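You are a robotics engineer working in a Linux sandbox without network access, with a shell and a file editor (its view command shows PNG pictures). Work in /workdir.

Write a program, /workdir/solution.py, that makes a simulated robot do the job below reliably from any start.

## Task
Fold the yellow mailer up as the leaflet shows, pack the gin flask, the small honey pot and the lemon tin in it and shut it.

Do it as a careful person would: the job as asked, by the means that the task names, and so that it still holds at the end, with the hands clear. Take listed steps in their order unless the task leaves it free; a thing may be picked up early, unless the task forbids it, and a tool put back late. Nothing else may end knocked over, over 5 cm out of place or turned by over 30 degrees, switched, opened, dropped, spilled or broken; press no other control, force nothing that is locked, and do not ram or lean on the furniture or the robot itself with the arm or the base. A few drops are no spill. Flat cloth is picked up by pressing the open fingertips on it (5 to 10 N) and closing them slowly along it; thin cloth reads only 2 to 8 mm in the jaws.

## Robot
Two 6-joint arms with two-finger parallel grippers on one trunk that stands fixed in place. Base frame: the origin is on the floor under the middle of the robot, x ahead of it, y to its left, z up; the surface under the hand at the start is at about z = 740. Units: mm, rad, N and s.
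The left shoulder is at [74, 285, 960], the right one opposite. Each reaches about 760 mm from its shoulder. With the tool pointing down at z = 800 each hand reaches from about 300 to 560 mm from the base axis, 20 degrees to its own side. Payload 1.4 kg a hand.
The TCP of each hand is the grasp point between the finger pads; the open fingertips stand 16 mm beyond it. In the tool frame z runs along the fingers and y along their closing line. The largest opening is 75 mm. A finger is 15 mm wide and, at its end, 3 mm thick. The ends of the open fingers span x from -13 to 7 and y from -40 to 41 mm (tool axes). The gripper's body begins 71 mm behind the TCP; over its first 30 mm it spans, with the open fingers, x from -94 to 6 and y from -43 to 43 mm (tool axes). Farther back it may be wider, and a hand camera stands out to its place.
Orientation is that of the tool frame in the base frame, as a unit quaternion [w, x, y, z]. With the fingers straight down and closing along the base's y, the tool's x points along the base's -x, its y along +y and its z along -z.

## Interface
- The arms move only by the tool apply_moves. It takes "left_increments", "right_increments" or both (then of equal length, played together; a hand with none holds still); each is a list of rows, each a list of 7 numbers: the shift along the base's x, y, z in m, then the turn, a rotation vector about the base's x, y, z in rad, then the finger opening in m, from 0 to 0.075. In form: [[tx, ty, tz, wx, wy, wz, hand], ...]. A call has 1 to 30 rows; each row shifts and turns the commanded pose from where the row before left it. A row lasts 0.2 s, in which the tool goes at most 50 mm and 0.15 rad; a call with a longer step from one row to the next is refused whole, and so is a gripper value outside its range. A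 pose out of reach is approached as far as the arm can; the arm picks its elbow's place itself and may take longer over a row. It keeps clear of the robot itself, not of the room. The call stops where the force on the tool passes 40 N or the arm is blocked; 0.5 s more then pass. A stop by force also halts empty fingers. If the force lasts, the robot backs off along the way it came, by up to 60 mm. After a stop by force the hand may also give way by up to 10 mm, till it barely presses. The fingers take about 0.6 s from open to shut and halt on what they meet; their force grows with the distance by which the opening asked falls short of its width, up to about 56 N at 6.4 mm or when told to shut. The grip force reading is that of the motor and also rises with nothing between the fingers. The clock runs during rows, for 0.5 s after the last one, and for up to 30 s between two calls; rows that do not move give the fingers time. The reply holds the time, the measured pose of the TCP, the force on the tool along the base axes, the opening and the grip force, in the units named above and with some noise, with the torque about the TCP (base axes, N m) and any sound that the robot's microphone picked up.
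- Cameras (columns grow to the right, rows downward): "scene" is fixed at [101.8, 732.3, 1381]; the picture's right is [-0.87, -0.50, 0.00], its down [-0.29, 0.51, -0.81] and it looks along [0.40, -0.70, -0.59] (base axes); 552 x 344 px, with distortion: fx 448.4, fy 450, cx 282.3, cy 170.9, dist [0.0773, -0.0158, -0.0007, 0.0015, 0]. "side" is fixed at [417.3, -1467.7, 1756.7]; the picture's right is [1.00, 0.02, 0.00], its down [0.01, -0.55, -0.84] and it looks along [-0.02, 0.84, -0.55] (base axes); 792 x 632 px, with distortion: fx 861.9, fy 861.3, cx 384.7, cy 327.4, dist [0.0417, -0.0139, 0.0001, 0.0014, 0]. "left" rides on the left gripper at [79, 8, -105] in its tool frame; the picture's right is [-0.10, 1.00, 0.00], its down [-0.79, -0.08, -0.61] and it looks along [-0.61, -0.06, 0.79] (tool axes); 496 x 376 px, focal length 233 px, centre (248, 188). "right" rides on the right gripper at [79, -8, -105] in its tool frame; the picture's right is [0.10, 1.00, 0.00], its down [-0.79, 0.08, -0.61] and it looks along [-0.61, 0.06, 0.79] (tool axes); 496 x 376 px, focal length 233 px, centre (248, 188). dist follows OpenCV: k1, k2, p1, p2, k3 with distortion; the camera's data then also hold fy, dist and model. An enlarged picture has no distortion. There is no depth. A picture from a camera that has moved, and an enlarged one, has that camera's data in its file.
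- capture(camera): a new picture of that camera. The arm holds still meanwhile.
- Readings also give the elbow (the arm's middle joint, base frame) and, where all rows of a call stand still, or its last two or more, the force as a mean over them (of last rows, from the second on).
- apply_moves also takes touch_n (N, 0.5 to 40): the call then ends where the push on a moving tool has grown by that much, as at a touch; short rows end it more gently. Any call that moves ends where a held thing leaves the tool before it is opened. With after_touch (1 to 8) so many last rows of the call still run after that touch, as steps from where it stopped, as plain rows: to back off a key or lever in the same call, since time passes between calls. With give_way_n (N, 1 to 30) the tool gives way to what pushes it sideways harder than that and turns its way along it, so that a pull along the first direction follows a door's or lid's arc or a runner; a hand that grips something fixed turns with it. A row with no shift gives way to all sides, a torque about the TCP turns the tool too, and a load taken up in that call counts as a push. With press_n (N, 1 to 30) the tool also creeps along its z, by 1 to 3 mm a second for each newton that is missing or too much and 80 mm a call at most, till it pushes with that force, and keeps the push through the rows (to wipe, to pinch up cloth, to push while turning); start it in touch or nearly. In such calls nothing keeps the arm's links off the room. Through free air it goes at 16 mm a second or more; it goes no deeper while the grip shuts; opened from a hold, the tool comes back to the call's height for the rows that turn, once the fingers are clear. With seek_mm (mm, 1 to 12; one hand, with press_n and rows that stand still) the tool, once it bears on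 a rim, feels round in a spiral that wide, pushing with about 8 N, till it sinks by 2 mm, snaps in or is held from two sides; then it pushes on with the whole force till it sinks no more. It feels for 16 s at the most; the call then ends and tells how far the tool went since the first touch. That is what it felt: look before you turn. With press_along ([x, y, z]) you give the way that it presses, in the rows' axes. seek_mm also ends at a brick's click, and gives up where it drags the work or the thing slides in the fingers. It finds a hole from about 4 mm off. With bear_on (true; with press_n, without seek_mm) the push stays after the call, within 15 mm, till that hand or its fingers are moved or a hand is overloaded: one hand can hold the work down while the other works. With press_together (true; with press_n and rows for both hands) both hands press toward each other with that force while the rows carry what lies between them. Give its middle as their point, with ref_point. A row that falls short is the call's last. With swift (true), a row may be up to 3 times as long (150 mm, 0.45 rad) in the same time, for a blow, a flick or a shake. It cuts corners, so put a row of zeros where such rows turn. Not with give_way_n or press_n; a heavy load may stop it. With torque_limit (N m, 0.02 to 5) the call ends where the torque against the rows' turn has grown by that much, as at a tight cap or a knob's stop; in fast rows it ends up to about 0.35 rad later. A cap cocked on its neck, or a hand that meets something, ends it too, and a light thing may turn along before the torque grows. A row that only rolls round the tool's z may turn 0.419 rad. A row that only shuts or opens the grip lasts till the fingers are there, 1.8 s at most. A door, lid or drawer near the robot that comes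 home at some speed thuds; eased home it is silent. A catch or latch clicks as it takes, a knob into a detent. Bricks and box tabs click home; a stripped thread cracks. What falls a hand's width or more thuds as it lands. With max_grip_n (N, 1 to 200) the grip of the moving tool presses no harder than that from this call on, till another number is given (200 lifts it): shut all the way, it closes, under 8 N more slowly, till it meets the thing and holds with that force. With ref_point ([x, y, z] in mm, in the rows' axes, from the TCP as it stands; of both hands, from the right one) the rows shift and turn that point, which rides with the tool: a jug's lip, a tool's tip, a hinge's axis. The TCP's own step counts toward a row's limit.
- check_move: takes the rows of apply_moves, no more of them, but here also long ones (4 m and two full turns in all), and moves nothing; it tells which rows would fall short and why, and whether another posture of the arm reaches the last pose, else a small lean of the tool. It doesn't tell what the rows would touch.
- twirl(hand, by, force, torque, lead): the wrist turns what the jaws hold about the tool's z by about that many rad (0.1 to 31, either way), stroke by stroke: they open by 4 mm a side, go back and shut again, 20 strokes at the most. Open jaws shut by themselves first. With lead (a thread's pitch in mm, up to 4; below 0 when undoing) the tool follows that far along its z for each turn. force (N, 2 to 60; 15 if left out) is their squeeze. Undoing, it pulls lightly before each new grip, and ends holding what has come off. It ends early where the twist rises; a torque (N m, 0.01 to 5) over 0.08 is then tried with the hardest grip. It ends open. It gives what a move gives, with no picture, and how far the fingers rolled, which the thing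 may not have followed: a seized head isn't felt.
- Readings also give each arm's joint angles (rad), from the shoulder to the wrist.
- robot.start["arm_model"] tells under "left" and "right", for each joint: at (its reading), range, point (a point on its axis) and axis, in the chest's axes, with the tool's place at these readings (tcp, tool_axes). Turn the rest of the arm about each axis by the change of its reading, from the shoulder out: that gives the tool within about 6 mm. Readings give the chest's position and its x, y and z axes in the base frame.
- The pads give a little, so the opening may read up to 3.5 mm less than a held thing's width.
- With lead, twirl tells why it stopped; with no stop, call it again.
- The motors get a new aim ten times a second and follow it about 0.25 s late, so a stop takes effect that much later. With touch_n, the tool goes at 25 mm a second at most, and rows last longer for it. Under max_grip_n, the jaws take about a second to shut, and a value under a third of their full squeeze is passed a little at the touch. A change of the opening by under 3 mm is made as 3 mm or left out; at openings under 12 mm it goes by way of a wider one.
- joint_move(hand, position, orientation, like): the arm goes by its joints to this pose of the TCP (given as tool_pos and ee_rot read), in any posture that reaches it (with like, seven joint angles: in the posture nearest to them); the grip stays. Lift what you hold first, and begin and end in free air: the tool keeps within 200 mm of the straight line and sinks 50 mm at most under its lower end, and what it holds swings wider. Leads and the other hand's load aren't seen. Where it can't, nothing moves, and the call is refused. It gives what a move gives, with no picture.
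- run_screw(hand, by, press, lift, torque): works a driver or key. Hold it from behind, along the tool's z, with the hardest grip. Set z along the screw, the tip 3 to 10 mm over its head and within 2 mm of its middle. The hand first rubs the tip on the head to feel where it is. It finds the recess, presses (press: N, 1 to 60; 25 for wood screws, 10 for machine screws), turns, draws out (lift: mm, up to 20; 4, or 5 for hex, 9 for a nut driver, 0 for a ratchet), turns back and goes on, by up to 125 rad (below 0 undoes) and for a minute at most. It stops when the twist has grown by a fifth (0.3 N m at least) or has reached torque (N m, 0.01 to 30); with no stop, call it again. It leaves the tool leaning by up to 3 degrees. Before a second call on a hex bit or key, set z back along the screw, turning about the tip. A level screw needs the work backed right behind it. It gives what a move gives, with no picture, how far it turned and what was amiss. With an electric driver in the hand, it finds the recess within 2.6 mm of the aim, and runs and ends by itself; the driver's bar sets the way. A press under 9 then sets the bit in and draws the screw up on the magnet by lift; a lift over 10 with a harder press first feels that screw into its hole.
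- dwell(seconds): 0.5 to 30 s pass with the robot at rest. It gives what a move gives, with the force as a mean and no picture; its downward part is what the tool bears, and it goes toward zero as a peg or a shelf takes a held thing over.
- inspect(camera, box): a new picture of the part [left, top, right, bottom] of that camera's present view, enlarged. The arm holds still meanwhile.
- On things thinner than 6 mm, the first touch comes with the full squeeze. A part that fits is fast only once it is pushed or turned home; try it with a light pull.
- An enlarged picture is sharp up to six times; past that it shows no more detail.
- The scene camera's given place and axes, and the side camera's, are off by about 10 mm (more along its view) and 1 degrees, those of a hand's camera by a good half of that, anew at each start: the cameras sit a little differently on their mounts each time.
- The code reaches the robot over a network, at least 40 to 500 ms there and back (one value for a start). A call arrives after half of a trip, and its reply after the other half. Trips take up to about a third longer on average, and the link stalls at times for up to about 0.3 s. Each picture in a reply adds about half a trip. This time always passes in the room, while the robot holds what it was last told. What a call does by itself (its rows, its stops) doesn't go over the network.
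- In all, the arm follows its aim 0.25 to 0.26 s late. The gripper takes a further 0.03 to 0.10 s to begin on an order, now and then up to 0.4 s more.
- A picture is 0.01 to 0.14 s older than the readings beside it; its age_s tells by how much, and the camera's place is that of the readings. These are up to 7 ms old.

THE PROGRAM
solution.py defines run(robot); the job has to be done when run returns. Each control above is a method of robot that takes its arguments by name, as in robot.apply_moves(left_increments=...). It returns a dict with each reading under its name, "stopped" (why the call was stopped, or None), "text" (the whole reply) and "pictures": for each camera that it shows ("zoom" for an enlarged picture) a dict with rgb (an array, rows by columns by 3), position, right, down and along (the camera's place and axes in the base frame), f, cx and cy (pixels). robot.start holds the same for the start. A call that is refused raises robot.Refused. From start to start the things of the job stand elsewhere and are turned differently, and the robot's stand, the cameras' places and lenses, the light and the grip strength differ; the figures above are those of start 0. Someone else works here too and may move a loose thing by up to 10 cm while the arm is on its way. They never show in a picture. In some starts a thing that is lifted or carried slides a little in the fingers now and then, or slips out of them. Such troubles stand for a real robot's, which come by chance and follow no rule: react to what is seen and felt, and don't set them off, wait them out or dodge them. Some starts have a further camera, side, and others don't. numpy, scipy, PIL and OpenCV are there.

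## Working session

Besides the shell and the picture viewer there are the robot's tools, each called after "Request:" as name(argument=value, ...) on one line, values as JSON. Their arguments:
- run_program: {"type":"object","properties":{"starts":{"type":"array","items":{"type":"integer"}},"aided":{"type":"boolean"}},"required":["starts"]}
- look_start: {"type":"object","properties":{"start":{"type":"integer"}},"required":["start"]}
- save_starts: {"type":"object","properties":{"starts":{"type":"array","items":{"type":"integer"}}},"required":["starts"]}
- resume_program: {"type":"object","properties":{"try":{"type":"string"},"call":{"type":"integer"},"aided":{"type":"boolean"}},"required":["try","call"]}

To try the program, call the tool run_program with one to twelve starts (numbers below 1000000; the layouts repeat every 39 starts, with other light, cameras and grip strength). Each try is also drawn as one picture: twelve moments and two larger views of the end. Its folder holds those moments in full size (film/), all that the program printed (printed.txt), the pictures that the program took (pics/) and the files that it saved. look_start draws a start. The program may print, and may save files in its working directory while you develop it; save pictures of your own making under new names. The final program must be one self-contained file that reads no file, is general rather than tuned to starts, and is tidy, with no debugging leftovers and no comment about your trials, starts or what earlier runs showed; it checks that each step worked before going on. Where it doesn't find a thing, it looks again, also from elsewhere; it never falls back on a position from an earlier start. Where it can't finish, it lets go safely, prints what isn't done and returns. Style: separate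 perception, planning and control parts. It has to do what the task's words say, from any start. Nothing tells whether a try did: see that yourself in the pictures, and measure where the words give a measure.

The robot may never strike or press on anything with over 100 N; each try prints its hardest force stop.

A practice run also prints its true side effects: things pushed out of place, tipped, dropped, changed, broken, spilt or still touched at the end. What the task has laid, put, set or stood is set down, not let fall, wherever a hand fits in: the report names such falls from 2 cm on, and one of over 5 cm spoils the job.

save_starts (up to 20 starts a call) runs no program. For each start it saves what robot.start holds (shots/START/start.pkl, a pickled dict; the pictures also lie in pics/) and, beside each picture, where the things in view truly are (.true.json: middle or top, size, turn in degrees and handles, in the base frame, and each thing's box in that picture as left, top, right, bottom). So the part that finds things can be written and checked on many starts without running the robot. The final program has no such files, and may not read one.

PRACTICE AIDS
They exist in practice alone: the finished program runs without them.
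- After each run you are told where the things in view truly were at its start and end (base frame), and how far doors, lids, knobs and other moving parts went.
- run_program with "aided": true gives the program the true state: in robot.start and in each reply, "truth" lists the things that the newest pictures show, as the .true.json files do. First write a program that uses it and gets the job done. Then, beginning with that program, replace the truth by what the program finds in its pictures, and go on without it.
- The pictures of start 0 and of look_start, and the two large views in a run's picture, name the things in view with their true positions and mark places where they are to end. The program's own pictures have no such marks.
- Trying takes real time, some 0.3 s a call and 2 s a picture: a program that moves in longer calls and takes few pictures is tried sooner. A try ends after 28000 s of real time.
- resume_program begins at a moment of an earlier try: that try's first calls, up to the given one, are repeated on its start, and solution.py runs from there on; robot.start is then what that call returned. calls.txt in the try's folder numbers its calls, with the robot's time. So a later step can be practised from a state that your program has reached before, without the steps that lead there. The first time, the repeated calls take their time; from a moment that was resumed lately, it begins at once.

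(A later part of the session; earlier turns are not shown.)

```bash
cd /workdir && for r in 063 068 076; do echo "=== $r"; grep -v settle runs/${r}_start0/log.txt | cut -c1-190; done
```

```text
=== 063
6 pinch r to [ 89.5 -80.   24. ] at [ 90.  -80.2  24.8] F [-1.  0.  2.] w 2.1 box [-1.  -0.1] -0.1 feR=89.6 front=0.4
[412.  -21.  741.5] -89.23628031723699
14 pinch r to [ 89.5 -80.   24. ] at [ 88.4 -75.7  25.7] F [ 1. -2.  2.] w 2.1 box [-2.  2.] -0.8 feR=89.5 front=0.6
15 swing r to [ 89.5 -68.5  30.3] at [ 88.3 -64.9  30.3] F [ 2. -6.  3.] w 2.1 box [-2.  3.] -0.6 feR=90.2 front=22.9
16 swing r to [ 89.5 -55.5  33.5] at [ 88.6 -52.7  33.9] F [  2. -10.   6.] w 2.1 box [-2.  3.] -0.6 feR=90.1 front=45.4
21 pinch l to [-88.  -55.2  35.4] at [-93.1 -55.3  35.6] F [-2. -2.  2.] w 2.1 box [ 1. -0.] 0.0 feL=90.4 front=45.6 [r feR/f1:3,14=-3]
24 swing l to [-91.7 -41.6  31.4] at [-93.1 -39.5  32.1] F [-3. -6.  5.] w 2.1 box [0. 0.] 0.2 feL=89.7 front=69.3
25 swing l to [-91.7 -29.7  23.4] at [-91.1 -24.9  26.1] F [ -5. -10.   7.] w 2.1 box [0. 0.] 0.2 feL=89.5 front=92.6 [l beL/f-1:-80,49=3]
MARK front call 25
26 swing l to [-91.9 -50.2  33.8] at [-92.  -48.8  34.3] F [ 4.  5. -2.] w 2.1 box [ 1. -0.] -0.0 feL=89.4 front=55.1
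28 off l to [-92.2 -73.2  83.7] at [-89.1 -73.5  83.8] F [-2.  1. -4.] w 28.1 box [ 1. -0.] 0.0 feR=90.4 feL=89.2 front=45.8 topR=16.2 beR=96.1 topL=15.4
UNREACH left [-88.   77.8  87. ] 0.041407835540903826 [26.3 73.4 18.8 85.7 90.9 27.3]
=== 068
1 swing r to [82.5 61.  32.2] at [88.8 53.4 32.3] F [  5. -10.   4.] w 2.1 box [0. 0.] 0.0 beR=95.6 back=44.0
   box [398.   -8.  741.5] -88.0608401077803
7 pinch l to [-90.8  53.2  35.4] at [-91.5  52.3  36.9] F [-1. -2. -0.] w 2.1 box [-1.  1.] 0.1 beL=89.4 back=43.9 [r beR/f1:-15,14=-1]
12 pinch r to [ 55.  -83.3  30.1] at [ 53.1 -82.6  31.2] F [ 2. -2.  3.] w 2.3 box [0. 0.] -0.1 beL=89.2 front=44.9 back=43.5 feL=87.1
13 up r to [ 55.7 -54.8  42. ] at [ 52.2 -53.3  45.7] F [ 1. -6.  2.] w 2.3 box [0. 0.] 0.0 beL=89.3 front=88.5 feL=87.1 back=45.9
14 swing l to [-91.5  29.2  22.2] at [-93.9  25.6  20.3] F [-0.  2.  6.] w 2.1 box [0. 0.] 0.0 beL=89.0 back=86.8 [l feL/f-1:3,35=0] [r front/f1:3,14=-1]
   box [403.  -10.  741.5] -86.04070402238693
15 90 l to [-91.5  29.2  22.2] at [-94.3  24.   19. ] F [-0.  1. 14.] w 2.1 box [0. 0.] 0.2 beL=89.0 feL=86.8 front=89.5 back=86.9
18 alone l to [-91.5  29.2  22.2] at [-94.3  23.9  18.8] F [-0.  2. 14.] w 2.1 box [0. 0.] 0.2 beL=89.0 feL=86.7 back=86.9 front=89.6
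MARK H call 18
23 under r to [184.7   0.1  27.2] at [186.5   0.3  25.8] F [ 2.  2. -2.] w 44.4 box [0. 0.] 0.0 inR=-0.2 topR=16.5 outR=0.7 back=87.0 [l feL/f-1:3,35=-2 beL/f-1:3,14=-3]
    24 (10.0, 36.0, 3.0, 39.0, 42.0, 44.0) f 0.3 err [-2.3  0.5  0.4] lag 2.0 c 5.0 outR=11.0 topR=28.1 inR=5.0 front=89.6 back=87.0
    25 (27.5, 39.0, 4.5, 37.5, 38.5, 44.0) f 0.6 err [-3.1 -0.1  1.2] lag 3.3 c 5.0 outR=23.2 topR=36.4 inR=8.2 front=89.6 back=87.0
    26 (45.0, 42.0, 6.0, 36.0, 35.0, 44.0) f 1.1 err [-1.  -1.2 -1.5] lag 1.1 c 4.3 outR=41.0 topR=41.2 inR=10.5 front=89.6 back=87.0
    27 (67.5, 45.0, 7.0, 36.0, 30.0, 44.0) f 1.4 err [ 1.5 -1.3 -2.2] lag -0.2 c 3.1 outR=72.3 topR=33.9 inR=7.0 front=89.6 back=87.0
    28 (90.0, 48.0, 8.0, 36.0, 25.0, 44.0) f 1.3 err [-4.1 -0.6  2. ] lag 0.6 c 2.8 outR=90.5 topR=42.7 inR=9.6 front=89.6 back=87.0
    29 (91.0, 70.0, 9.0, 36.0, 20.0, 44.0) f 1.5 err [-4.9 -0.5  1.7] lag -0.8 c 3.7 outR=90.5 topR=70.0 inR=10.8 front=89.6 back=87.0
    30 (92.0, 92.0, 10.0, 36.0, 15.0, 44.0) f 1.3 err [-3.2 -1.6  0.1] lag -0.9 c 5.3 outR=90.4 topR=96.3 inR=9.6 front=89.6 back=87.0
32 off r to [152.3 -25.7 125.4] at [152.6 -23.4 126.8] F [-2.  6. -1.] w 44.4 box [0. 0.] -0.0 inR=1.5 back=87.0 topR=47.8 front=89.6 [l feL/f-1:3,35=-2 beL/f-1:3,14=-3]
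MARK A call 33
36 (61.8, 58.5, 2.0) r to [127.6   0.1  68.4] at [125.6  -2.5  65.3] F [ 2. -2. -1.] w 53.4 box [0. 0.] 0.0 topR=49.5 inR=1.5 outR=67.3 [l feL/f-1:3,35=-2 beL/f-1:3,14=-3]
37 (74.9, 69.3, 4.0) r to [103.5   0.1  63.2] at [102.1  -1.4  62.4] F [ 3. -2.  3.] w 53.4 box [0. 0.] 0.0 topR=57.9 inR=1.6 outR=81.0 [l feL/f-1:3,35=-2 beL/f-1:3,14=-3]
38 (88.0, 80.0, 6.0) r to [84.2  0.1 51.1] at [81.6 -0.4 51.7] F [ 3. -3.  2.] w 53.6 box [0. 0.] 0.0 topR=73.7 inR=4.4 outR=90.4 [l feL/f-1:3,35=-2 beL/f-1:3,14=-3]
39 (90, 85, 6) r to [78.   0.1 49.1] at [77.1 -1.  47.2] F [ 1. -3.  5.] w 45.5 box [0. 0.] 0.0 topR=83.0 inR=5.8 outR=90.4 [l feL/f-1:3,35=-2 beL/f-1:3,14=-3]
40 (90, 95, 12) r to [77.8  0.1 44.8] at [77.5 -1.5 42.3] F [ 2. -0. -0.] w 40.0 box [0. 0.] 0.0 topR=97.8 inR=8.5 outR=90.4 [l feL/f-1:3,35=-2 beL/f-1:3,14=-3]
41 (90, 97, 25) r to [78.6  0.1 41.4] at [78.5 -1.5 38.7] F [ 2. -0. -2.] w 34.7 box [0. 0.] 0.0 topR=97.6 inR=25.9 outR=90.4 [l feL/f-1:3,35=-2 beL/f-1:3,14=-3]
42 (90, 97, 40) r to [80.3  0.1 38.5] at [79.8 -1.8 36.3] F [ 4. -4.  3.] w 30.4 box [0. 0.] 0.0 topR=98.3 inR=36.4 outR=90.4 [l feL/f-1:3,35=-2 beL/f-1:3,14=-3]
45 (90, 95, 60) r to [83.2  0.1 35.9] at [83.4 -1.5 34.1] F [ 4. -3.  3.] w 21.9 box [0. 0.] 0.0 topR=98.4 inR=55.7 outR=89.9 [l feL/f-1:3,35=-2 beL/f-1:3,14=-3]
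46 (90, 90, 75) r to [85.1  0.1 35.2] at [84.9 -1.1 34.5] F [ 7. -4.  5.] w 19.1 box [0. 0.] 0.0 topR=95.3 inR=64.0 outR=90.5 [l feL/f-1:3,35=-2 beL/f-1:3,14=-3]
GAP -2
47 (90, 90, 88) r to [87.7  0.1 34.3] at [84.3 -0.1 41. ] F [12. -7. 12.] w 19.6 box [-0.9  1.1] 0.7 topR=88.4 inR=73.4 outR=90.6 [l feL/f-1:3,35=-2 beL/f-1:3,14=-3]
MARK nearR call 47
GAP -2
48 shut r to [87.7  0.1 34.3] at [84.1  0.  41.1] F [12. -6. 11.] w 19.3 box [-0.9  1.1] 0.7 topR=87.0 inR=75.4 outR=90.6 [l feL/f-1:3,35=-2 beL/f-1:3,14=-3]
GAP -2
50 press r to [87.7  0.1 34.3] at [84.5 -2.9 34.7] F [10. -6. 16.] w 20.0 box [-2.   0.1] 0.0 topR=85.9 inR=77.0 outR=90.6 [l feL/f-1:3,42=-2 beL/f-1:3,14=-3]
GAP -2
GAP -2
52 open r to [87.7  0.1 34.3] at [86.3 -1.5 33. ] F [ 3. -2.  2.] w 26.5 box [-2.9  1.2] 0.0 inR=108.9 topR=69.5 outR=89.8 [l feL/f-1:3,42=-1 beL/f-1:3,14=-3]
MARK B call 53
=== 076
5 lead l to [-80.7   0.1  50.8] at [-79.3  -3.3  51.7] F [-2. -3.  2.] w 58.9 box [0. 0.] -0.0 topL=68.8 inL=4.8 outL=90.4 front=89.4 [r feR/f1:3,21=2 outR/f-1:-10,21=1 topR/f1:-10,21=-0 inR
6 58 l to [-79.7   0.1  24. ] at [-80.9   1.1  28.9] F [-6. -3.  4.] w 30.4 box [1.1 0.9] 0.0 inL=46.1 topL=98.9 outL=90.5 front=89.4 [r feR/f1:3,14=1 outR/f-1:3,28=2 topR/f1:-10,21=-1 inR/f
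7 26 l to [-83.8   0.1  19.7] at [-84.8   3.1  26.6] F [-3. -2.  4.] w 24.6 box [1.1 0.9] 0.0 inL=58.2 topL=98.6 outL=90.5 front=89.4 [r feR/f1:3,14=0 outR/f-1:3,28=2 topR/f1:-10,21=-2 inR/f
9 shut l to [-89.8   0.1  20.2] at [-88.2   5.2  29.1] F [-2. -1.  2.] w 9.0 box [4.3 2.6] -0.3 inL=110.9 outL=90.4 topL=69.1 front=89.5 [l feL/f1:3,14=0] [r feR/f1:3,14=-1 outR/f1:-15,14=1 
MARK shut call 9
10 light l to [-89.8   0.1  20.2] at [-88.3   5.1  29. ] F [-0.  1.  2.] w 9.4 box [4.3 2.6] -0.3 inL=110.6 outL=90.4 topL=69.4 front=89.5 [l feL/f1:3,14=1] [r feR/f1:3,14=-1 outR/f1:-15,14=
14.2
11 8 l to [-89.8   0.1  20.2] at [-89.   3.  27.] F [-3. -1.  9.] w 9.4 box [4.2 1.6] -0.1 inL=110.1 outL=90.4 topL=70.0 front=89.5 [l feL/f1:3,21=1] [r feR/f1:3,14=-1 outR/f1:3,14=2 topR/f1
TEXT ['heard: click, click']
12 14 l to [-89.8   0.1  20.2] at [-89.6   2.4  25.2] F [-2. -1. 13.] w 9.7 box [4.2 1.6] -0.1 inL=100.1 outL=90.4 topL=80.2 front=89.5 [l feL/f1:3,28=1] [r feR/f1:3,14=-1 outR/f1:3,14=2 top
13 20 l to [-89.8   0.1  20.2] at [-91.3  -0.6  14.9] F [ 1.  3. 13.] w 9.9 box [4.2 1.6] -0.1 inL=100.0 outL=90.4 topL=80.3 front=89.5 [l feL/f1:3,49=2] [r feR/f1:3,14=-1 outR/f1:3,14=2 top
15 open l to [-89.8   0.1  20.2] at [-90.2  -0.3  17. ] F [-3. -0. -2.] w 25.8 box [4.2 1.6] -0.1 outL=89.6 inL=99.6 topL=79.5 front=89.5 [r feR/f1:3,14=-1 outR/f1:3,14=2 topR/f1:-10,21=-3 i
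16 off l to [-90. -10.  75.] at [-90.7  -9.2  73.4] F [-0. -0. -4.] w 25.8 box [0. 0.] 0.0 topL=79.5 inL=99.6 outL=89.6 front=89.5 [r feR/f-1:3,21=3 outR/f-1:3,28=-0 topR/f1:-10,21=1 inR/f1:
18 press l to [-90.  -0.  61.] at [-91.5  -4.8  57.8] F [-0. -1. 14.] w 0.0 box [0. 0.] 0.0 topL=84.0 inL=96.4 outL=90.4 front=89.5 [r feR/f-1:3,21=3 outR/f-1:3,28=-0 topR/f1:-10,21=1 inR/f1
19 done l to [-90.  -0.  72.] at [-92.2  -4.   68. ] F [-0. -2. -3.] w 0.0 box [0. 0.] 0.0 topL=83.9 inL=95.8 outL=89.6 front=89.5 [r feR/f-1:3,21=3 outR/f-1:3,28=-1 topR/f-1:-10,21=1 inR/f1
25 end l to [-190.  -30.  130.] at [-189.2  -32.9  129.2] F [ 1. -2. -3.] w 0.0 box [2.3 2.8] -1.7 topR=93.4 topL=83.8 feR=89.5 outR=89.5 inR=85.9 feL=89.7 outL=89.6 inL=95.7 beL=89.7
MARK B call 25
```

```bash
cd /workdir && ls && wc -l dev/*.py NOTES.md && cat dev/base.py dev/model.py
```

```text
NOTES.md
dev
last.sh
pics
runs
shots
solution.py
start0
v
   96 dev/base.py
  181 dev/ctl.py
   22 dev/dry.py
   76 dev/exp.py
   93 dev/model.py
    7 dev/off.py
  307 dev/ops.py
   11 dev/plot.py
   70 NOTES.md
  863 total
import numpy as np, cv2, pickle, time, os, json
from scipy.spatial.transform import Rotation as Rot
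np.set_printoptions(precision=1,suppress=True,linewidth=200)
def unit(v): v=np.asarray(v,float); return v/np.linalg.norm(v)
def rv(v): return Rot.from_rotvec(v).as_matrix()
def Rz(d): return rv([0,0,np.radians(d)])
def quatR(q): return Rot.from_quat([q[1],q[2],q[3],q[0]]).as_matrix()
DOWN=np.diag([-1.,1,-1])
def frame(z,x):
    z=unit(z); x=np.asarray(x,float); x=unit(x-z*(x@z)); return np.column_stack([x,np.cross(z,x),z])
def proj(p,P):
    d=np.asarray(P,float)-p['position']; w=d@p['along']; x=d@p['right']/w; y=d@p['down']/w
    if 'dist' in p:
        k1,k2,p1,p2,k3=p['dist']; r2=x*x+y*y; f=1+k1*r2+k2*r2*r2
        x,y=x*f+2*p1*x*y+p2*(r2+2*x*x),y*f+p1*(r2+2*y*y)+2*p2*x*y
    return np.stack([x*p['f']+p['cx'],y*p.get('fy',p['f'])+p['cy']],-1)
def loadpic(path):
    p=json.load(open(path[:-4]+'.json'))
    for k in ['position','right','down','along']: p[k]=np.array(p[k])
    p['rgb']=cv2.imread(path)[:,:,::-1].copy(); return p
class Bot:
    def __init__(s,robot):
        s.robot=robot; s.r=robot.start; s.f=open('log.txt','w')
        s.cmd={h:[s.pos(h),s.rot(h),s.r[h+'_width']] for h in ['left','right']}
        s.hist=[]; s.n=0
    def log(s,*a): print(*a,file=s.f,flush=True)
    def pos(s,h): return np.array(s.r[h+'_tool_pos'],float)
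    def rot(s,h): return quatR(s.r[h+'_ee_rot'])
    def force(s,h): return np.array(s.r[h+'_contact_force'],float)
    def go(s,left=None,right=None,step=25,turn=0.12,n=1,**kw):
        tg={h:t for h,t in [('left',left),('right',right)] if t is not None}
        N=n; rows={}
        for h,t in tg.items():
            c=s.cmd[h]; t=tg[h]=[c[i] if i>=len(t) or t[i] is None else (np.array(t[i],float) if i<2 else t[i]) for i in range(3)]
            w=Rot.from_matrix(t[1]@c[1].T).as_rotvec(); d=t[0]-c[0]
            N=max(N,int(np.ceil(np.linalg.norm(d)/step)),int(np.ceil(np.linalg.norm(w)/turn))); rows[h]=(d,w,t[2])
        for k in range(0,N,30):
            m=min(30,N-k)
            s.r=s.robot.apply_moves(**{h+'_increments':[[*(d/N/1000),*(w/N),g/1000]]*m for h,(d,w,g) in rows.items()},**kw); s.n+=1
            if s.r['stopped']: s.log('STOP',s.r['stopped']); break
        for h,t in tg.items():
            s.cmd[h]=t if not s.r['stopped'] else [s.pos(h),s.rot(h),t[2]]
        s.hist.append(({h:list(c) for h,c in s.cmd.items()},{k:v for k,v in s.r.items() if k not in('pictures','text')}))
        if 'click' in s.r['text'] or 'sound' in s.r['text']: s.log('SOUND',[l for l in s.r['text'].split('\n') if 'click' in l or 'sound' in l])
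        return s.r
    def zoom(s,cam,P,half):
        p=s.robot.start['pictures'][cam] if cam in('scene','side') else None
        c=proj(p,P); h=half*p['f']/((np.array(P)-p['position'])@p['along']); a=p['rgb'].shape[1]/p['rgb'].shape[0]
        s.r={**s.r,**s.robot.inspect(camera=cam,box=[float(x) for x in(c[0]-h*a,c[1]-h,c[0]+h*a,c[1]+h)])}; s.n+=1
        return s.r['pictures']['zoom']
    def cap(s,cam):
        s.r={**s.r,**s.robot.capture(camera=cam)}; s.n+=1; return s.r['pictures'][cam]
    def save(s): pickle.dump(s.hist,open('hist.pkl','wb'))
class Arm:
    def __init__(s,m,chest=(0,0,960)):
        I=[0,1,3,4,5,6]; s.I=I
        s.at=np.array(m['at'])[I]; s.lim=np.array(m['range'])[I]; s.pt=np.array(m['point'])[I]+chest
        s.ax=np.array(m['axis'])[I]; s.ax/=np.linalg.norm(s.ax,axis=1)[:,None]
        s.tcp=np.array(m['tcp'])+chest; u,_,v=np.linalg.svd(np.array(m['tool_axes']).T); s.R0=u@v
    def fk(s,q,full=False):
        R=np.eye(3); t=np.zeros(3); P=[];A=[]
        for i in range(6):
            P.append(R@s.pt[i]+t); A.append(R@s.ax[i])
            a=s.ax[i]; th=q[i]-s.at[i]; K=np.array([[0,-a[2],a[1]],[a[2],0,-a[0]],[-a[1],a[0],0]])
            r=np.eye(3)+np.sin(th)*K+(1-np.cos(th))*K@K
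            t=t+R@(s.pt[i]-r@s.pt[i]); R=R@r
        p=R@s.tcp+t
        if full: return p,R@s.R0,np.array(P),np.array(A)
        return p,R@s.R0
    def jac(s,q):
        p,R,P,A=s.fk(q,True); return np.vstack([np.cross(A,p-P).T,A.T])
    def ik(s,p,R,q=None,it=40):
        q=s.at.copy() if q is None else np.array(q,float)
        for _ in range(it):
            p0,R0,P,A=s.fk(q,True); e=np.r_[(p-p0)/200,Rot.from_matrix(R@R0.T).as_rotvec()]
            if np.abs(e).max()<2e-4: break
            J=np.vstack([np.cross(A,p0-P).T/200,A.T])
            d=np.linalg.solve(J.T@J+1e-3*np.eye(6),J.T@e); d*=min(1,0.5/np.abs(d).max())
            q=np.clip(q+d,s.lim[:,0],s.lim[:,1])
        return q,np.abs(e).max()
def q6(r,h): return np.array(r[h+'_joint angles'])[[0,1,3,4,5,6]]
def tool(yaw=0,pitch=0,roll=0):
    """yaw about z; pitch>0: fingers point away from the camera side (forward); roll>0: fingers point left"""
    return Rz(yaw)@rv([0,-np.radians(pitch),0])@rv([np.radians(roll),0,0])@DOWN
SPH=np.array([(0,1,0,0,10,6),(0,1,-8,3,-10,11),(0,1,-12,5,-35,15),(0,1,-45,8,-45,13),(0,1,-85,6,-55,12),(0,1,-5,10,-58,12),
    (0,2,-5,28,-72,15),(0,2,-84,30,-72,15),(0,2,-44,28,-72,15),
    (0,0,-44,0,-100,30),(0,0,-44,0,-135,31),(0,0,-44,0,-170,32),(0,0,87,0,-116,18),(0,0,45,0,-116,8),(0,0,10,0,-116,8),(0,0,-85,0,-95,14),
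    (1,0,70,0,-76,34),(1,0,35,0,-72,30),(1,0,65,0,-45,32),(1,0,-4,0,-3,47),(1,2,9,8,0,42),
    (2,0,-45,0,20,45),(2,0,-100,0,35,42),(2,0,-160,0,40,42)],float)
_m=SPH[SPH[:,1]>0].copy(); _m[:,3]*=-1; SPG=np.r_[SPH[:,1]==1,-1.*(_m[:,1]==1)]; SPH=np.vstack([SPH,_m])
def spheres(arm,h,q,g):
    p,R,P,Ax=arm.fk(q,True); head=(1 if h=='left' else -1)*Ax[4]; pitch=Ax[3]; f=unit(P[3]-P[2])
    O=np.array([p,P[3],P[3]]); M=np.array([R,np.column_stack([head,pitch,np.cross(head,pitch)]),np.column_stack([f,pitch,np.cross(f,pitch)])])
    loc=SPH[:,2:5].copy(); loc[:,1]+=SPG*g/2; i=SPH[:,0].astype(int)
    return O[i]+np.einsum('sij,sj->si',M[i],loc)
def gap(a,b): return (np.linalg.norm(a[:,None]-b[None],axis=2)-SPH[:,5][:,None]-SPH[:,5]).min()
from base import *
T=3.0; ZT=740.0
def mir(p): return [(-x,y) for x,y in p]
def sym(p): return p+mir(p)[::-1]
def flipy(p): return [(x,-y) for x,y in p]
EAR=[(90,57.4),(136,57.4),(139,60.8),(139,93),(114.5,108),(90,109.3)]
WING=[(82,114),(92,117),(102.5,125.3),(116,139.5),(129.6,158.3),(129.6,192.7),(82,209.6)]
# name: parent, hinge point, hinge axis, outline
PANELS={'base':(None,None,None,[(93.3,-54),(93.3,54),(-93.3,54),(-93.3,-54)]),
 'front':('base',(0,-54),(-1,0),sym([(90,-54),(90,-111.2),(10.5,-111.2),(7.4,-103.8),(0.1,-100.7)])),
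 'back':('base',(0,54),(1,0),sym([(90,54),(90,112)])),
 'lid':('back',(0,112),(1,0),sym([(82,112),(82,216.7)])),
 'tuck':('lid',(0,216.7),(1,0),sym([(76.6,216.7),(76.6,249),(75,256.5),(70.7,263),(64.2,267.3),(56.6,268.8)]))}
for s,k in((1,'R'),(-1,'L')):
    m=(lambda p:p) if s>0 else mir
    PANELS['fe'+k]=('front',(90*s,0),(0,-s),m(flipy(EAR)))
    PANELS['be'+k]=('back',(90*s,0),(0,-s),m(EAR))
    PANELS['out'+k]=('base',(93.3*s,0),(0,-s),m([(93.3,-55.2),(151.3,-55.2),(151.3,55.2),(93.3,55.2)]))
    PANELS['top'+k]=('out'+k,(151.3*s,0),(0,-s),m([(151.3,-51.2),(158.2,-51),(158.2,51),(151.3,51.2)]))
    PANELS['in'+k]=('top'+k,(158.2*s,0),(0,-s),m([(158.2,-51),(213,-48.3),(213,48.3),(158.2,51)]))
    PANELS['wing'+k]=('lid',(82*s,0),(0,-s),m(WING))
LONG={'front':'front wall','back':'back wall','lid':'lid','tuck':'tuck flap'}
for k,n in(('R','right'),('L','left')):
    LONG.update({'fe'+k:n+' front ear','be'+k:n+' back ear','out'+k:n+' outer wall','top'+k:n+' wall top','in'+k:n+' inner wall','wing'+k:n+' lid wing'})
SHORT={'yellow mailer '+v:k for k,v in LONG.items()}
def angles(r): return {SHORT[t['name']]:t['now'] for t in r['truth'] if t['name'] in SHORT}
def true_pose(r):
    th={t['name']:t for t in r['truth']}; m=th['yellow mailer']; c=np.array(m['centre'],float); c[2]=741.5
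    num=0j
    for n,t in th.items():
        if n in SHORT and PANELS[SHORT[n]][0]=='base':
            a=complex(*PANELS[SHORT[n]][1]); b=complex(*(np.array(t['pivot'])-c)[:2]); num+=b*a.conjugate()
    y=m['yaw']
    if abs(num)>0: y=y+0.5*((np.degrees(np.angle(num))-y+180)%360-180)
    return c,y
def panel_frames(ang):
    F={'base':(np.eye(3),np.zeros(3))}
    for n,(par,p,a,_) in PANELS.items():
        if par:
            R,t=F[par]; r=rv(np.radians(ang.get(n,0))*np.array([*a,0.])); p=np.array([*p,0.])
            F[n]=(R@r,t+R@(p-r@p))
    return F
def flat_edges(step=4):
    """outline samples of the flat blank: points, outward normals"""
    polys=[np.array(v[3],'f4') for v in PANELS.values()]; P=[];N=[]
    for po in polys:
        sg=np.sign(cv2.contourArea(po,True))
        for a,b in zip(po,np.roll(po,-1,0)):
            L=np.linalg.norm(b-a)
            if L<6: continue
            d=(b-a)/L; n=sg*np.array([d[1],-d[0]])
            for t in np.linspace(2.5,L-2.5,max(1,int(L/step))):
                p=a+d*t
                if all(cv2.pointPolygonTest(q,tuple(map(float,p+n*k)),False)<0 for q in polys for k in(2,6)): P.append([*p,1.5]);N.append([*n,0])
    return np.array(P),np.array(N)
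FP,FN=flat_edges()
def yellow(rgb):
    f=rgb.astype('f4'); return np.minimum(f[...,0],f[...,1]*1.15)-f[...,2]
def samp(im,uv): return cv2.remap(im,uv[...,0].astype('f4'),uv[...,1].astype('f4'),cv2.INTER_LINEAR,borderValue=float('nan'))
def moved(p,x):
    R=rv(x[3:]); q=dict(p); q['position']=p['position']+x[:3]
    for k in('right','down','along'): q[k]=R@p[k]
    return q
def fit_cam(p,c,yaw,x0=None,radii=(40,30,20,12,8,5,3,3),dark=None):
    """camera pose correction from the flat blank at a known place"""
    Y=cv2.GaussianBlur(yellow(p['rgb']),(0,0),0.7); G=p['rgb'].astype('f4').mean(2)
    lev=np.percentile(Y[Y>30],60); Y=np.clip(Y/lev,-0.1,1.1)
    R=Rz(yaw); P=FP@R.T+c; N=FN@R.T; x=np.zeros(6) if x0 is None else x0.copy()
    white=np.percentile(G,80)
    for rad in radii:
        q=moved(p,x); uv=proj(q,P-0.5); uv=proj(q,P)-0.5
        t=proj(q,P+np.cross([0,0,1],N))-0.5-uv; n=np.stack([t[:,1],-t[:,0]],1); n/=np.linalg.norm(n,axis=1)[:,None]
        n*=np.sign(((proj(q,P+N)-0.5-uv)*n).sum(1))[:,None]
        s=np.arange(-rad-4,rad+4.1,0.5); S=uv[:,None]+s[None,:,None]*n[:,None]
        y=samp(Y,S); g=samp(G,S)
        d=(y[:,6:-10]-y[:,10:-6]); ok=(g[:,16:]>0.45*white)&(y[:,16:]<0.4)
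        d=np.nan_to_num(d*ok); ss=s[8:-8]
        j=np.argmax(d*np.exp(-0.3*(ss/rad)**2),1); i=np.arange(len(j)); good=(d[i,j]>0.3)&(j>0)&(j<len(ss)-1)&((P-q['position'])@q['along']>20)
        j=np.clip(j,1,len(ss)-2); a,b,cc=d[i,j-1],d[i,j],d[i,j+1]
        off=ss[j]+0.5*np.clip(0.5*(a-cc)/(a-2*b+cc-1e-9),-1,1)
        tgt=uv+off[:,None]*n
        f=lambda x:((proj(moved(p,x),P[good])-0.5-tgt[good])*n[good]).sum(1)
        for it in range(4):
            r=f(x); J=np.stack([(f(x+e)-r)/e.sum() for e in np.diag([.1,.1,.1,1e-3,1e-3,1e-3])],1)
            w=1/(1+(r/(0.2*rad))**2); pr=np.diag([1/15**2]*3+[1/0.08**2]*3)*(0.3*rad)**2*3
            x=x-np.linalg.solve(J.T@(J*w[:,None])+pr,J.T@(w*r)+pr@x)
    r=f(x); return x,np.sum(np.abs(r)<1),np.median(np.abs(r)),(np.flatnonzero(good),r)
def draw(p,c,yaw,ang={},k=2,col=(0,0,255)):
    im=cv2.resize(p['rgb'][:,:,::-1].copy(),None,fx=k,fy=k,interpolation=cv2.INTER_CUBIC); R=Rz(yaw)
    for n,(r,t) in panel_frames(ang).items():
        P=np.array([[x,y,1.5] for x,y in PANELS[n][3]]); P=(P@r.T+t)@R.T+c
        if ((P-p['position'])@p['along']).min()>5: cv2.polylines(im,[((proj(p,P)*k-0.5)*16).astype('i4')],True,col,1,cv2.LINE_AA,4)
    return im
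```

```bash
cd /workdir && cat dev/ctl.py
```

```text
from model import *
import traceback
STD=('clock','left_','right_','chest','left joints','right joints')
KP=np.array([80,80,80,12,10,10.]); LAG=np.array([5,13,10,8,6,5])*1e-3
class W:
    """waypoint; unset fields keep their value"""
    def __init__(s,p=None,R=None,w=None,F=None,at=None): s.p=p;s.R=R;s.w=w;s.F=F;s.at=at
class Exp:
    DQ={'right':np.radians([-1.3,-0.8,1.5,-1,-2.8,0.4]),'left':np.radians([-0.1,-1,2.1,-3,-1.3,-0.1])}
    def __init__(s,robot,state=None):
        s.robot=robot; s.r=robot.start; s.f=open('log.txt','w'); s.n=0; s.hist=[]; s.pics=[]
        s.st=pickle.load(open('/workdir/shots/0/start.pkl','rb'))
        s.arm={h:Arm(s.st['arm_model'][h]) for h in('left','right')}
        s.lag={h:np.array([LAG,LAG]) for h in s.arm}; s.c=np.array([398.3,-62.6,741.5]); s.yaw=-98.3; s.A={}
        if state: s.cmd,s.tgt,s.c,s.yaw,s.slack,s.r,s.A,s.qt=pickle.load(open('/workdir/runs/'+state+'.pkl','rb'))
        else:
            s.cmd={h:s.read(h) for h in s.arm}; s.slack={h:np.zeros(6) for h in s.arm}; s.qt={h:s.q(h)+s.DQ[h] for h in s.arm}
            s.tgt={h:W(*s.tip(h),s.r[h+'_width'],np.zeros(3)) for h in s.arm}
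    def log(s,*a): print(*a,file=s.f,flush=True)
    def mark(s,name):
        pickle.dump((s.cmd,s.tgt,s.c,s.yaw,s.slack,{k:v for k,v in s.r.items() if k!='pictures'},s.A,s.qt),open(name+'.pkl','wb')); s.log('MARK',name,'call',s.n)
    def read(s,h): return np.array(s.r[h+'_tool_pos'],float),quatR(s.r[h+'_ee_rot'])
    def q(s,h): return s.arm[h].ik(*s.read(h),q6(s.r,h))[0]
    def tip(s,h,at=(0,0,16)):
        p,R=s.arm[h].fk(s.q(h)+s.DQ[h]); return p+R@at,R
    def B(s,*p): return s.c+Rz(s.yaw)@np.array(p,float)
    def V(s,*p): return Rz(s.yaw)@np.array(p,float)
    def inB(s,p): return Rz(s.yaw).T@(p-s.c)
    def RB(s,*a): return Rz(s.yaw+90)@tool(*a)
    def low(s,R,w):
        """tool point: lowest corner of the lower finger"""
        return np.array([5*-np.sign(R[2,0])*min(1,abs(R[2,0])*10),-np.sign(R[2,1])*w/2,16])
    def path(s,left=None,right=None,step=25,turn=0.11,hold=0,free=False,**kw):
        P={h:(w if isinstance(w,list) else [w]) for h,w in(('left',left),('right',right)) if w is not None}
        seq={h:[] for h in P}; qs={h:[] for h in P}
        for k in range(max(len(w) for w in P.values())):
            N=1; seg={}
            for h,ws in P.items():
                c=s.tgt[h]; t=ws[min(k,len(ws)-1)]; R=c.R if t.R is None else t.R
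                p=c.p if t.p is None else t.p if t.at is None else t.p-R@(np.array(t.at)-[0,0,16])
                t=W(p,R,c.w if t.w is None else t.w,c.F if t.F is None else np.array(t.F,float))
                a=Rot.from_matrix(t.R@c.R.T).as_rotvec(); seg[h]=(c,t,a); s.tgt[h]=t
                N=max(N,int(np.ceil(max(np.linalg.norm(t.p-c.p)/step,np.linalg.norm(a)/turn,np.linalg.norm(t.F-c.F)/5))))
            for h,(c,t,a) in seg.items():
                A=s.arm[h]
                for f in np.arange(1,N+1)/N:
                    R=rv(a*f)@c.R; p=c.p+f*(t.p-c.p); q,err=A.ik(p-16*R[:,2],R,s.qt[h])
                    if err>2e-3: s.log('UNREACH',h,s.inB(p),err,np.degrees(q),[(f.name,f.lineno) for f in traceback.extract_stack()[-4:-1]]); raise RuntimeError('unreachable')
                    s.slack[h]=np.clip(s.slack[h]+(q-s.qt[h])/0.002,-1,1); s.qt[h]=q
                    _,_,O,X=A.fk(q,True); tau=np.cross(X,p-O)@(c.F+f*(t.F-c.F))/1000
                    k=s.slack[h]; qc=q+np.where(k>0,s.lag[h][0],s.lag[h][1])*k+tau/KP
                    seq[h].append((*A.fk(qc-s.DQ[h]),t.w)); qs[h].append((q,t.w))
        mg=1e9
        for k in range(len(qs[h])):
            mg=min(mg,gap(*[spheres(s.arm[a],a,*(qs[a][k] if a in P else (s.qt[a],s.tgt[a].w))) for a in('left','right')]))
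        if mg<10: s.log('GAP',round(mg),[(f.name,f.lineno) for f in traceback.extract_stack()[-5:-1]])
        if mg<-3: raise RuntimeError('arms too close')
        for h in P:
            g=min(np.min(np.linalg.norm(np.maximum(0,S[:,[0,2]]-[150,838]),axis=1)-SPH[:,5]) for q,w in qs[h] for S in [spheres(s.arm[h],h,q,w)])
            if g<18: s.log('GAP body',h,round(g))
        if free:
            bad=[(k,h,c) for h in P for k,(q,g) in enumerate(qs[h]) for c in [clear(s,h,q,w=g,tol=0)] if c]
            if bad: s.log('TOUCH',len(qs[h]),bad[0],bad[len(bad)//2],bad[-1])
        rows={h:[] for h in P}
        for h in P:
            for p,R,g in seq[h]+[seq[h][-1]]*hold:
                c=s.cmd[h]; rows[h].append([*((p-c[0])/1000),*Rot.from_matrix(R@c[1].T).as_rotvec(),g/1000]); s.cmd[h]=(p,R)
        X=np.hstack([rows[h] for h in P]); out=[]
        for x in X:
            x=x.reshape(-1,7).copy(); n=int(max(np.linalg.norm(x[:,:3],axis=1).max()/0.049,np.linalg.norm(x[:,3:6],axis=1).max()/0.148))+1
            x[:,:6]/=n; out+=[x]*n
        for k in range(0,len(out),30):
            s.r=s.robot.apply_moves(**{h+'_increments':[x[i].tolist() for x in out[k:k+30]] for i,h in enumerate(P)},**kw); s.n+=1
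            ex=[l for l in s.r['text'].split('\n') if not l.startswith(STD)]
            if ex: s.log('TEXT',ex)
            s.A.update(angles(s.r))
            if s.r['stopped'] and 'held thing' in s.r['stopped']:
                for a in s.arm: s.cmd[a]=s.read(a); s.qt[a]=s.q(a)+s.DQ[a]; s.slack[a]*=0
                s.path(left=W(),right=W()); break
            if s.r['stopped'] or any('short by' in l for l in ex):
                s.show(list(P)[0],'STOP')
                s.look('side'); raise RuntimeError('stopped')
        for h in P: s.hist.append((h,s.cmd[h],s.tgt[h].F,s.qt[h]-s.DQ[h],{k:v for k,v in s.r.items() if k.startswith(h)}))
        pickle.dump(s.hist,open('hist.pkl','wb'))
    def settle(s,h,tol=1.2,n=3):
        for _ in range(n):
            q=s.q(h); err=np.linalg.norm(s.tip(h)[0]-s.tgt[h].p); s.errs=getattr(s,'errs',[])+[round(float(err),1)]
            if err<tol: break
            if err>20: s.show(h,'FAR'); s.look('side'); raise RuntimeError('far')
            d=s.arm[h].ik(*s.cmd[h],q)[0]-q; k=s.slack[h]
            for i,m in enumerate((k>0.9,k<-0.9)): s.lag[h][i][m]=np.clip((d*np.sign(k))[m],0.2*LAG[m],2.5*LAG[m])
            s.qt[h]=q+s.DQ[h]; s.path(**{h:W()})
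        s.log('  settle',s.errs,round(float(np.linalg.norm(s.tip(h)[0]-s.tgt[h].p)),1)); s.errs=[]
    def here(s,h):
        """take the measured pose as the planned one"""
        s.tgt[h].p,s.tgt[h].R=s.tip(h); s.qt[h]=s.q(h)+s.DQ[h]
    def show(s,h,tag='',parts=None,at=(0,0,16)):
        a=angles(s.r); p=s.inB(s.tip(h,at)[0]); t=s.tgt[h]
        try: c,y=true_pose(s.r); m=f'{s.inB(c)[:2]} {y-s.yaw:.1f}'
        except KeyError: m=''
        s.log(s.n,tag,h[0],'to',s.inB(t.p+t.R@(np.array(at)-[0,0,16])),'at',p,'F',(Rz(s.yaw).T@s.r[h+'_contact_force']).round(),'w',s.r[h+'_width'],'box',m,' '.join(f'{k}={v}' for k,v in a.items() if (abs(v)>1.5 if parts is None else k in parts)),*[f'[{a[0]} {c}]' for a in('left','right') for c in [clear(s,a,skip=parts or ())] if c])
    def look(s,cam='side',at=(0,0,20),half=130):
        if cam in('left','right') and half<100:
            sg=1 if cam=='right' else -1; d=np.array(at)-[79,-8*sg,-105]; z=d@[-.61,.06*sg,.79]; u=248+233*(d@[.1*sg,1,0])/z; v=188+233*(d@[-.79,.08*sg,-.61])/z; k=233*half/z
            r=s.robot.inspect(camera=cam,box=[u-k*1.32,v-k,u+k*1.32,v+k]); p=r['pictures']['zoom']
        elif cam in('left','right'): r=s.robot.capture(camera=cam); p=r['pictures'][cam]
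        elif half is None: r=s.robot.capture(camera=cam); p=r['pictures'][cam]
        else:
            p0=s.st['pictures'][cam]; P=s.B(*at); c=proj(p0,P); h=half*p0['f']/((P-p0['position'])@p0['along']); a=p0['rgb'].shape[1]/p0['rgb'].shape[0]
            r=s.robot.inspect(camera=cam,box=[float(x) for x in(c[0]-h*a,c[1]-h,c[0]+h*a,c[1]+h)]); p=r['pictures']['zoom']
        s.r={**s.r,**r}; s.n+=1; s.A.update(angles(s.r))
        im=cv2.resize((255*(p['rgb'][:,:,::-1]/255.)**0.8).astype('u1'),(440,330),interpolation=cv2.INTER_AREA); cv2.putText(im,str(s.n),(5,20),0,0.7,(0,0,255),2)
        s.pics.append(im); L=s.pics+[0*im]*(-len(s.pics)%3)
        cv2.imwrite('/workdir/v/a.png',np.vstack([np.hstack(L[i:i+3]) for i in range(0,len(L),3)]))
        return p
    def sync(s):
        c,y=true_pose(s.r); s.c=c; s.yaw=y
def guard(f):
    def run(robot):
        try: f(robot)
        except RuntimeError as x: print('ERR',x)
    return run
def swing(e,h,point,axis,deg,step=6,**kw):
    """waypoints that turn the present target about an axis (box frame)"""
    t=e.tgt[h]; n=int(np.ceil(abs(deg)/step)); P=e.B(*point); out=[]
    for f in np.arange(1,n+1)/n:
        r=rv(e.V(*axis)*np.radians(deg)*f); out.append(W(P+r@(t.p-P),r@t.R,**kw))
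    return out
def compl(e,h,at=(0,0,16)):
    A=e.arm[h]; p,R,O,X=A.fk(e.qt[h],True); J=np.cross(X,p+R@at-O).T; return J@np.diag(1/KP)@J.T/1000
def follow(e,h,fn,ts,parts,f=0,fmax=16,gain=0.8,step=6,quiet=False):
    """fn(t)->(W, unit push direction); the push force is adapted to the measured lag"""
    for t in ts:
        w,d=fn(t); F0=np.zeros(3) if w.F is None else w.F; w.F=F0+f*d; at=(0,0,16) if w.at is None else w.at
        e.path(**{h:w},step=step); err=w.p-e.tip(h,at)[0]; c=d@compl(e,h,at)@d
        if not quiet: e.log('   ',e.n,t,'f %.1f'%f,'err',Rz(e.yaw).T@err,'lag %.1f c %.1f'%(err@d,c),' '.join(f'{k}={e.A[k]}' for k in parts))
        f=float(np.clip(f+gain*(err@d)/c,0,fmax))
    return f
def onpanel(e,name,ang,pt,z,x,**kw):
    """tool pose with the fingertips at pt of a panel (flat coordinates), fingers along z, camera toward x"""
    R,t=panel_frames(ang)[name]; Q=Rz(e.yaw)@R
    return W(e.B(*(R@np.array([*pt,0.][:3])+t)),Q@frame([*z,0][:3],[*x,0][:3]),**kw)
def away(e,h,d,**kw): t=e.tgt[h]; return W(t.p-d*t.R[:,2],**kw)
def keys(K,n):
    """rows interpolated between key rows, n[i] steps each"""
    K=np.array(K,float); n=[n]*(len(K)-1) if np.isscalar(n) else n
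    return [tuple(np.round(a+(b-a)*f,1).tolist()) for a,b,m in zip(K,K[1:],n) for f in np.arange(1,m+1)/m]
def face(e,name,ang,pt,R,w,finger,off=1.5):
    """fingertip (finger=+-1 along tool y) on the outside of a panel; returns W and the push direction"""
    Q,t=panel_frames(ang)[name]; a=np.array([0,finger*(w/2+1),16])
    return W(e.B(*(Q@np.array([*pt,-off])+t)),R,w,at=a),e.V(*Q[:,2])
def straddle(e,O,I,y=0,s=1,pitch=0,**kw):
    """outer fingertip at O=(x,z), inner one at I; s=1 right side"""
    d=np.array(I,float)-O; w=np.hypot(*d); roll=np.degrees(np.arctan2(d[1],-d[0]))
    return W(e.B(s*O[0],y,O[1]),e.RB(0,pitch,s*roll),w,at=np.array([0,-s*w/2,16]),**kw)
def _finger():
    P=[]
    for L in range(14,72,7):
        xs=np.interp(L,[0,10,20,30,40,50,60],[5,14,26,42,62,86,94])
        for x in np.linspace(3,-xs+3,max(2,int(xs/7))):
            P.append((x,3,16-L))
            if x>-10: P.append((x,0.3*L,16-L))
    return np.array(P)
FING=_finger(); HULL={n:cv2.convexHull(np.array(v[3],'f4'))[:,0].astype(float) for n,v in PANELS.items()}
def polydist(po,Y):
    d=np.roll(po,-1,0)-po; r=Y[:,None]-po; t=np.clip((r*d).sum(2)/(d*d).sum(1),0,1); c=d[:,0]*r[...,1]-d[:,1]*r[...,0]
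    return np.linalg.norm(r-t[...,None]*d,axis=2).min(1)*~((c>=0).all(1)|(c<=0).all(1))
def clear(e,h,pose=None,ang=None,skip=(),w=None,tol=3):
    """smallest clearances between hand parts and panels"""
    q=e.q(h)+e.DQ[h] if pose is None else pose; w=e.r[h+'_width'] if w is None else w; p,R=e.arm[h].fk(q)
    S=spheres(e.arm[h],h,q,w); k=(SPH[:,1]!=1); pts=[S[k]]; rad=[SPH[k,5]]; nm=[('cam' if r[0]==0 and r[2]>0 else 'body' if r[0]==0 else 'wrist') for r in SPH[k]]
    for sg in(1,-1): F=FING*[1,sg,1]+[0,sg*w/2,0]; pts.append(p+F@R.T); rad.append(np.full(len(F),3.)); nm+=[f'f{sg}:{int(f[0])},{int(16-f[2])}' for f in F]
    X=(np.vstack(pts)-e.c)@Rz(e.yaw); rad=np.concatenate(rad); out=[]
    for n,(r,t) in panel_frames(e.A if ang is None else ang).items():
        if n in skip: continue
        Y=(X-t)@r; po=np.array(PANELS[n][3],'f4'); d=polydist(HULL[n],Y[:,:2])
        g=np.hypot(d,np.maximum(0,np.abs(Y[:,2])-1.5))-rad; i=g.argmin()
        if g[i]<tol: out.append(f'{n}/{nm[i]}={g[i]:.0f}')
    g=X[:,2]+1.5-rad
    if g.min()<6: out.append(f'table/{nm[g.argmin()]}={g.min():.0f}')
    return ' '.join(out)
```

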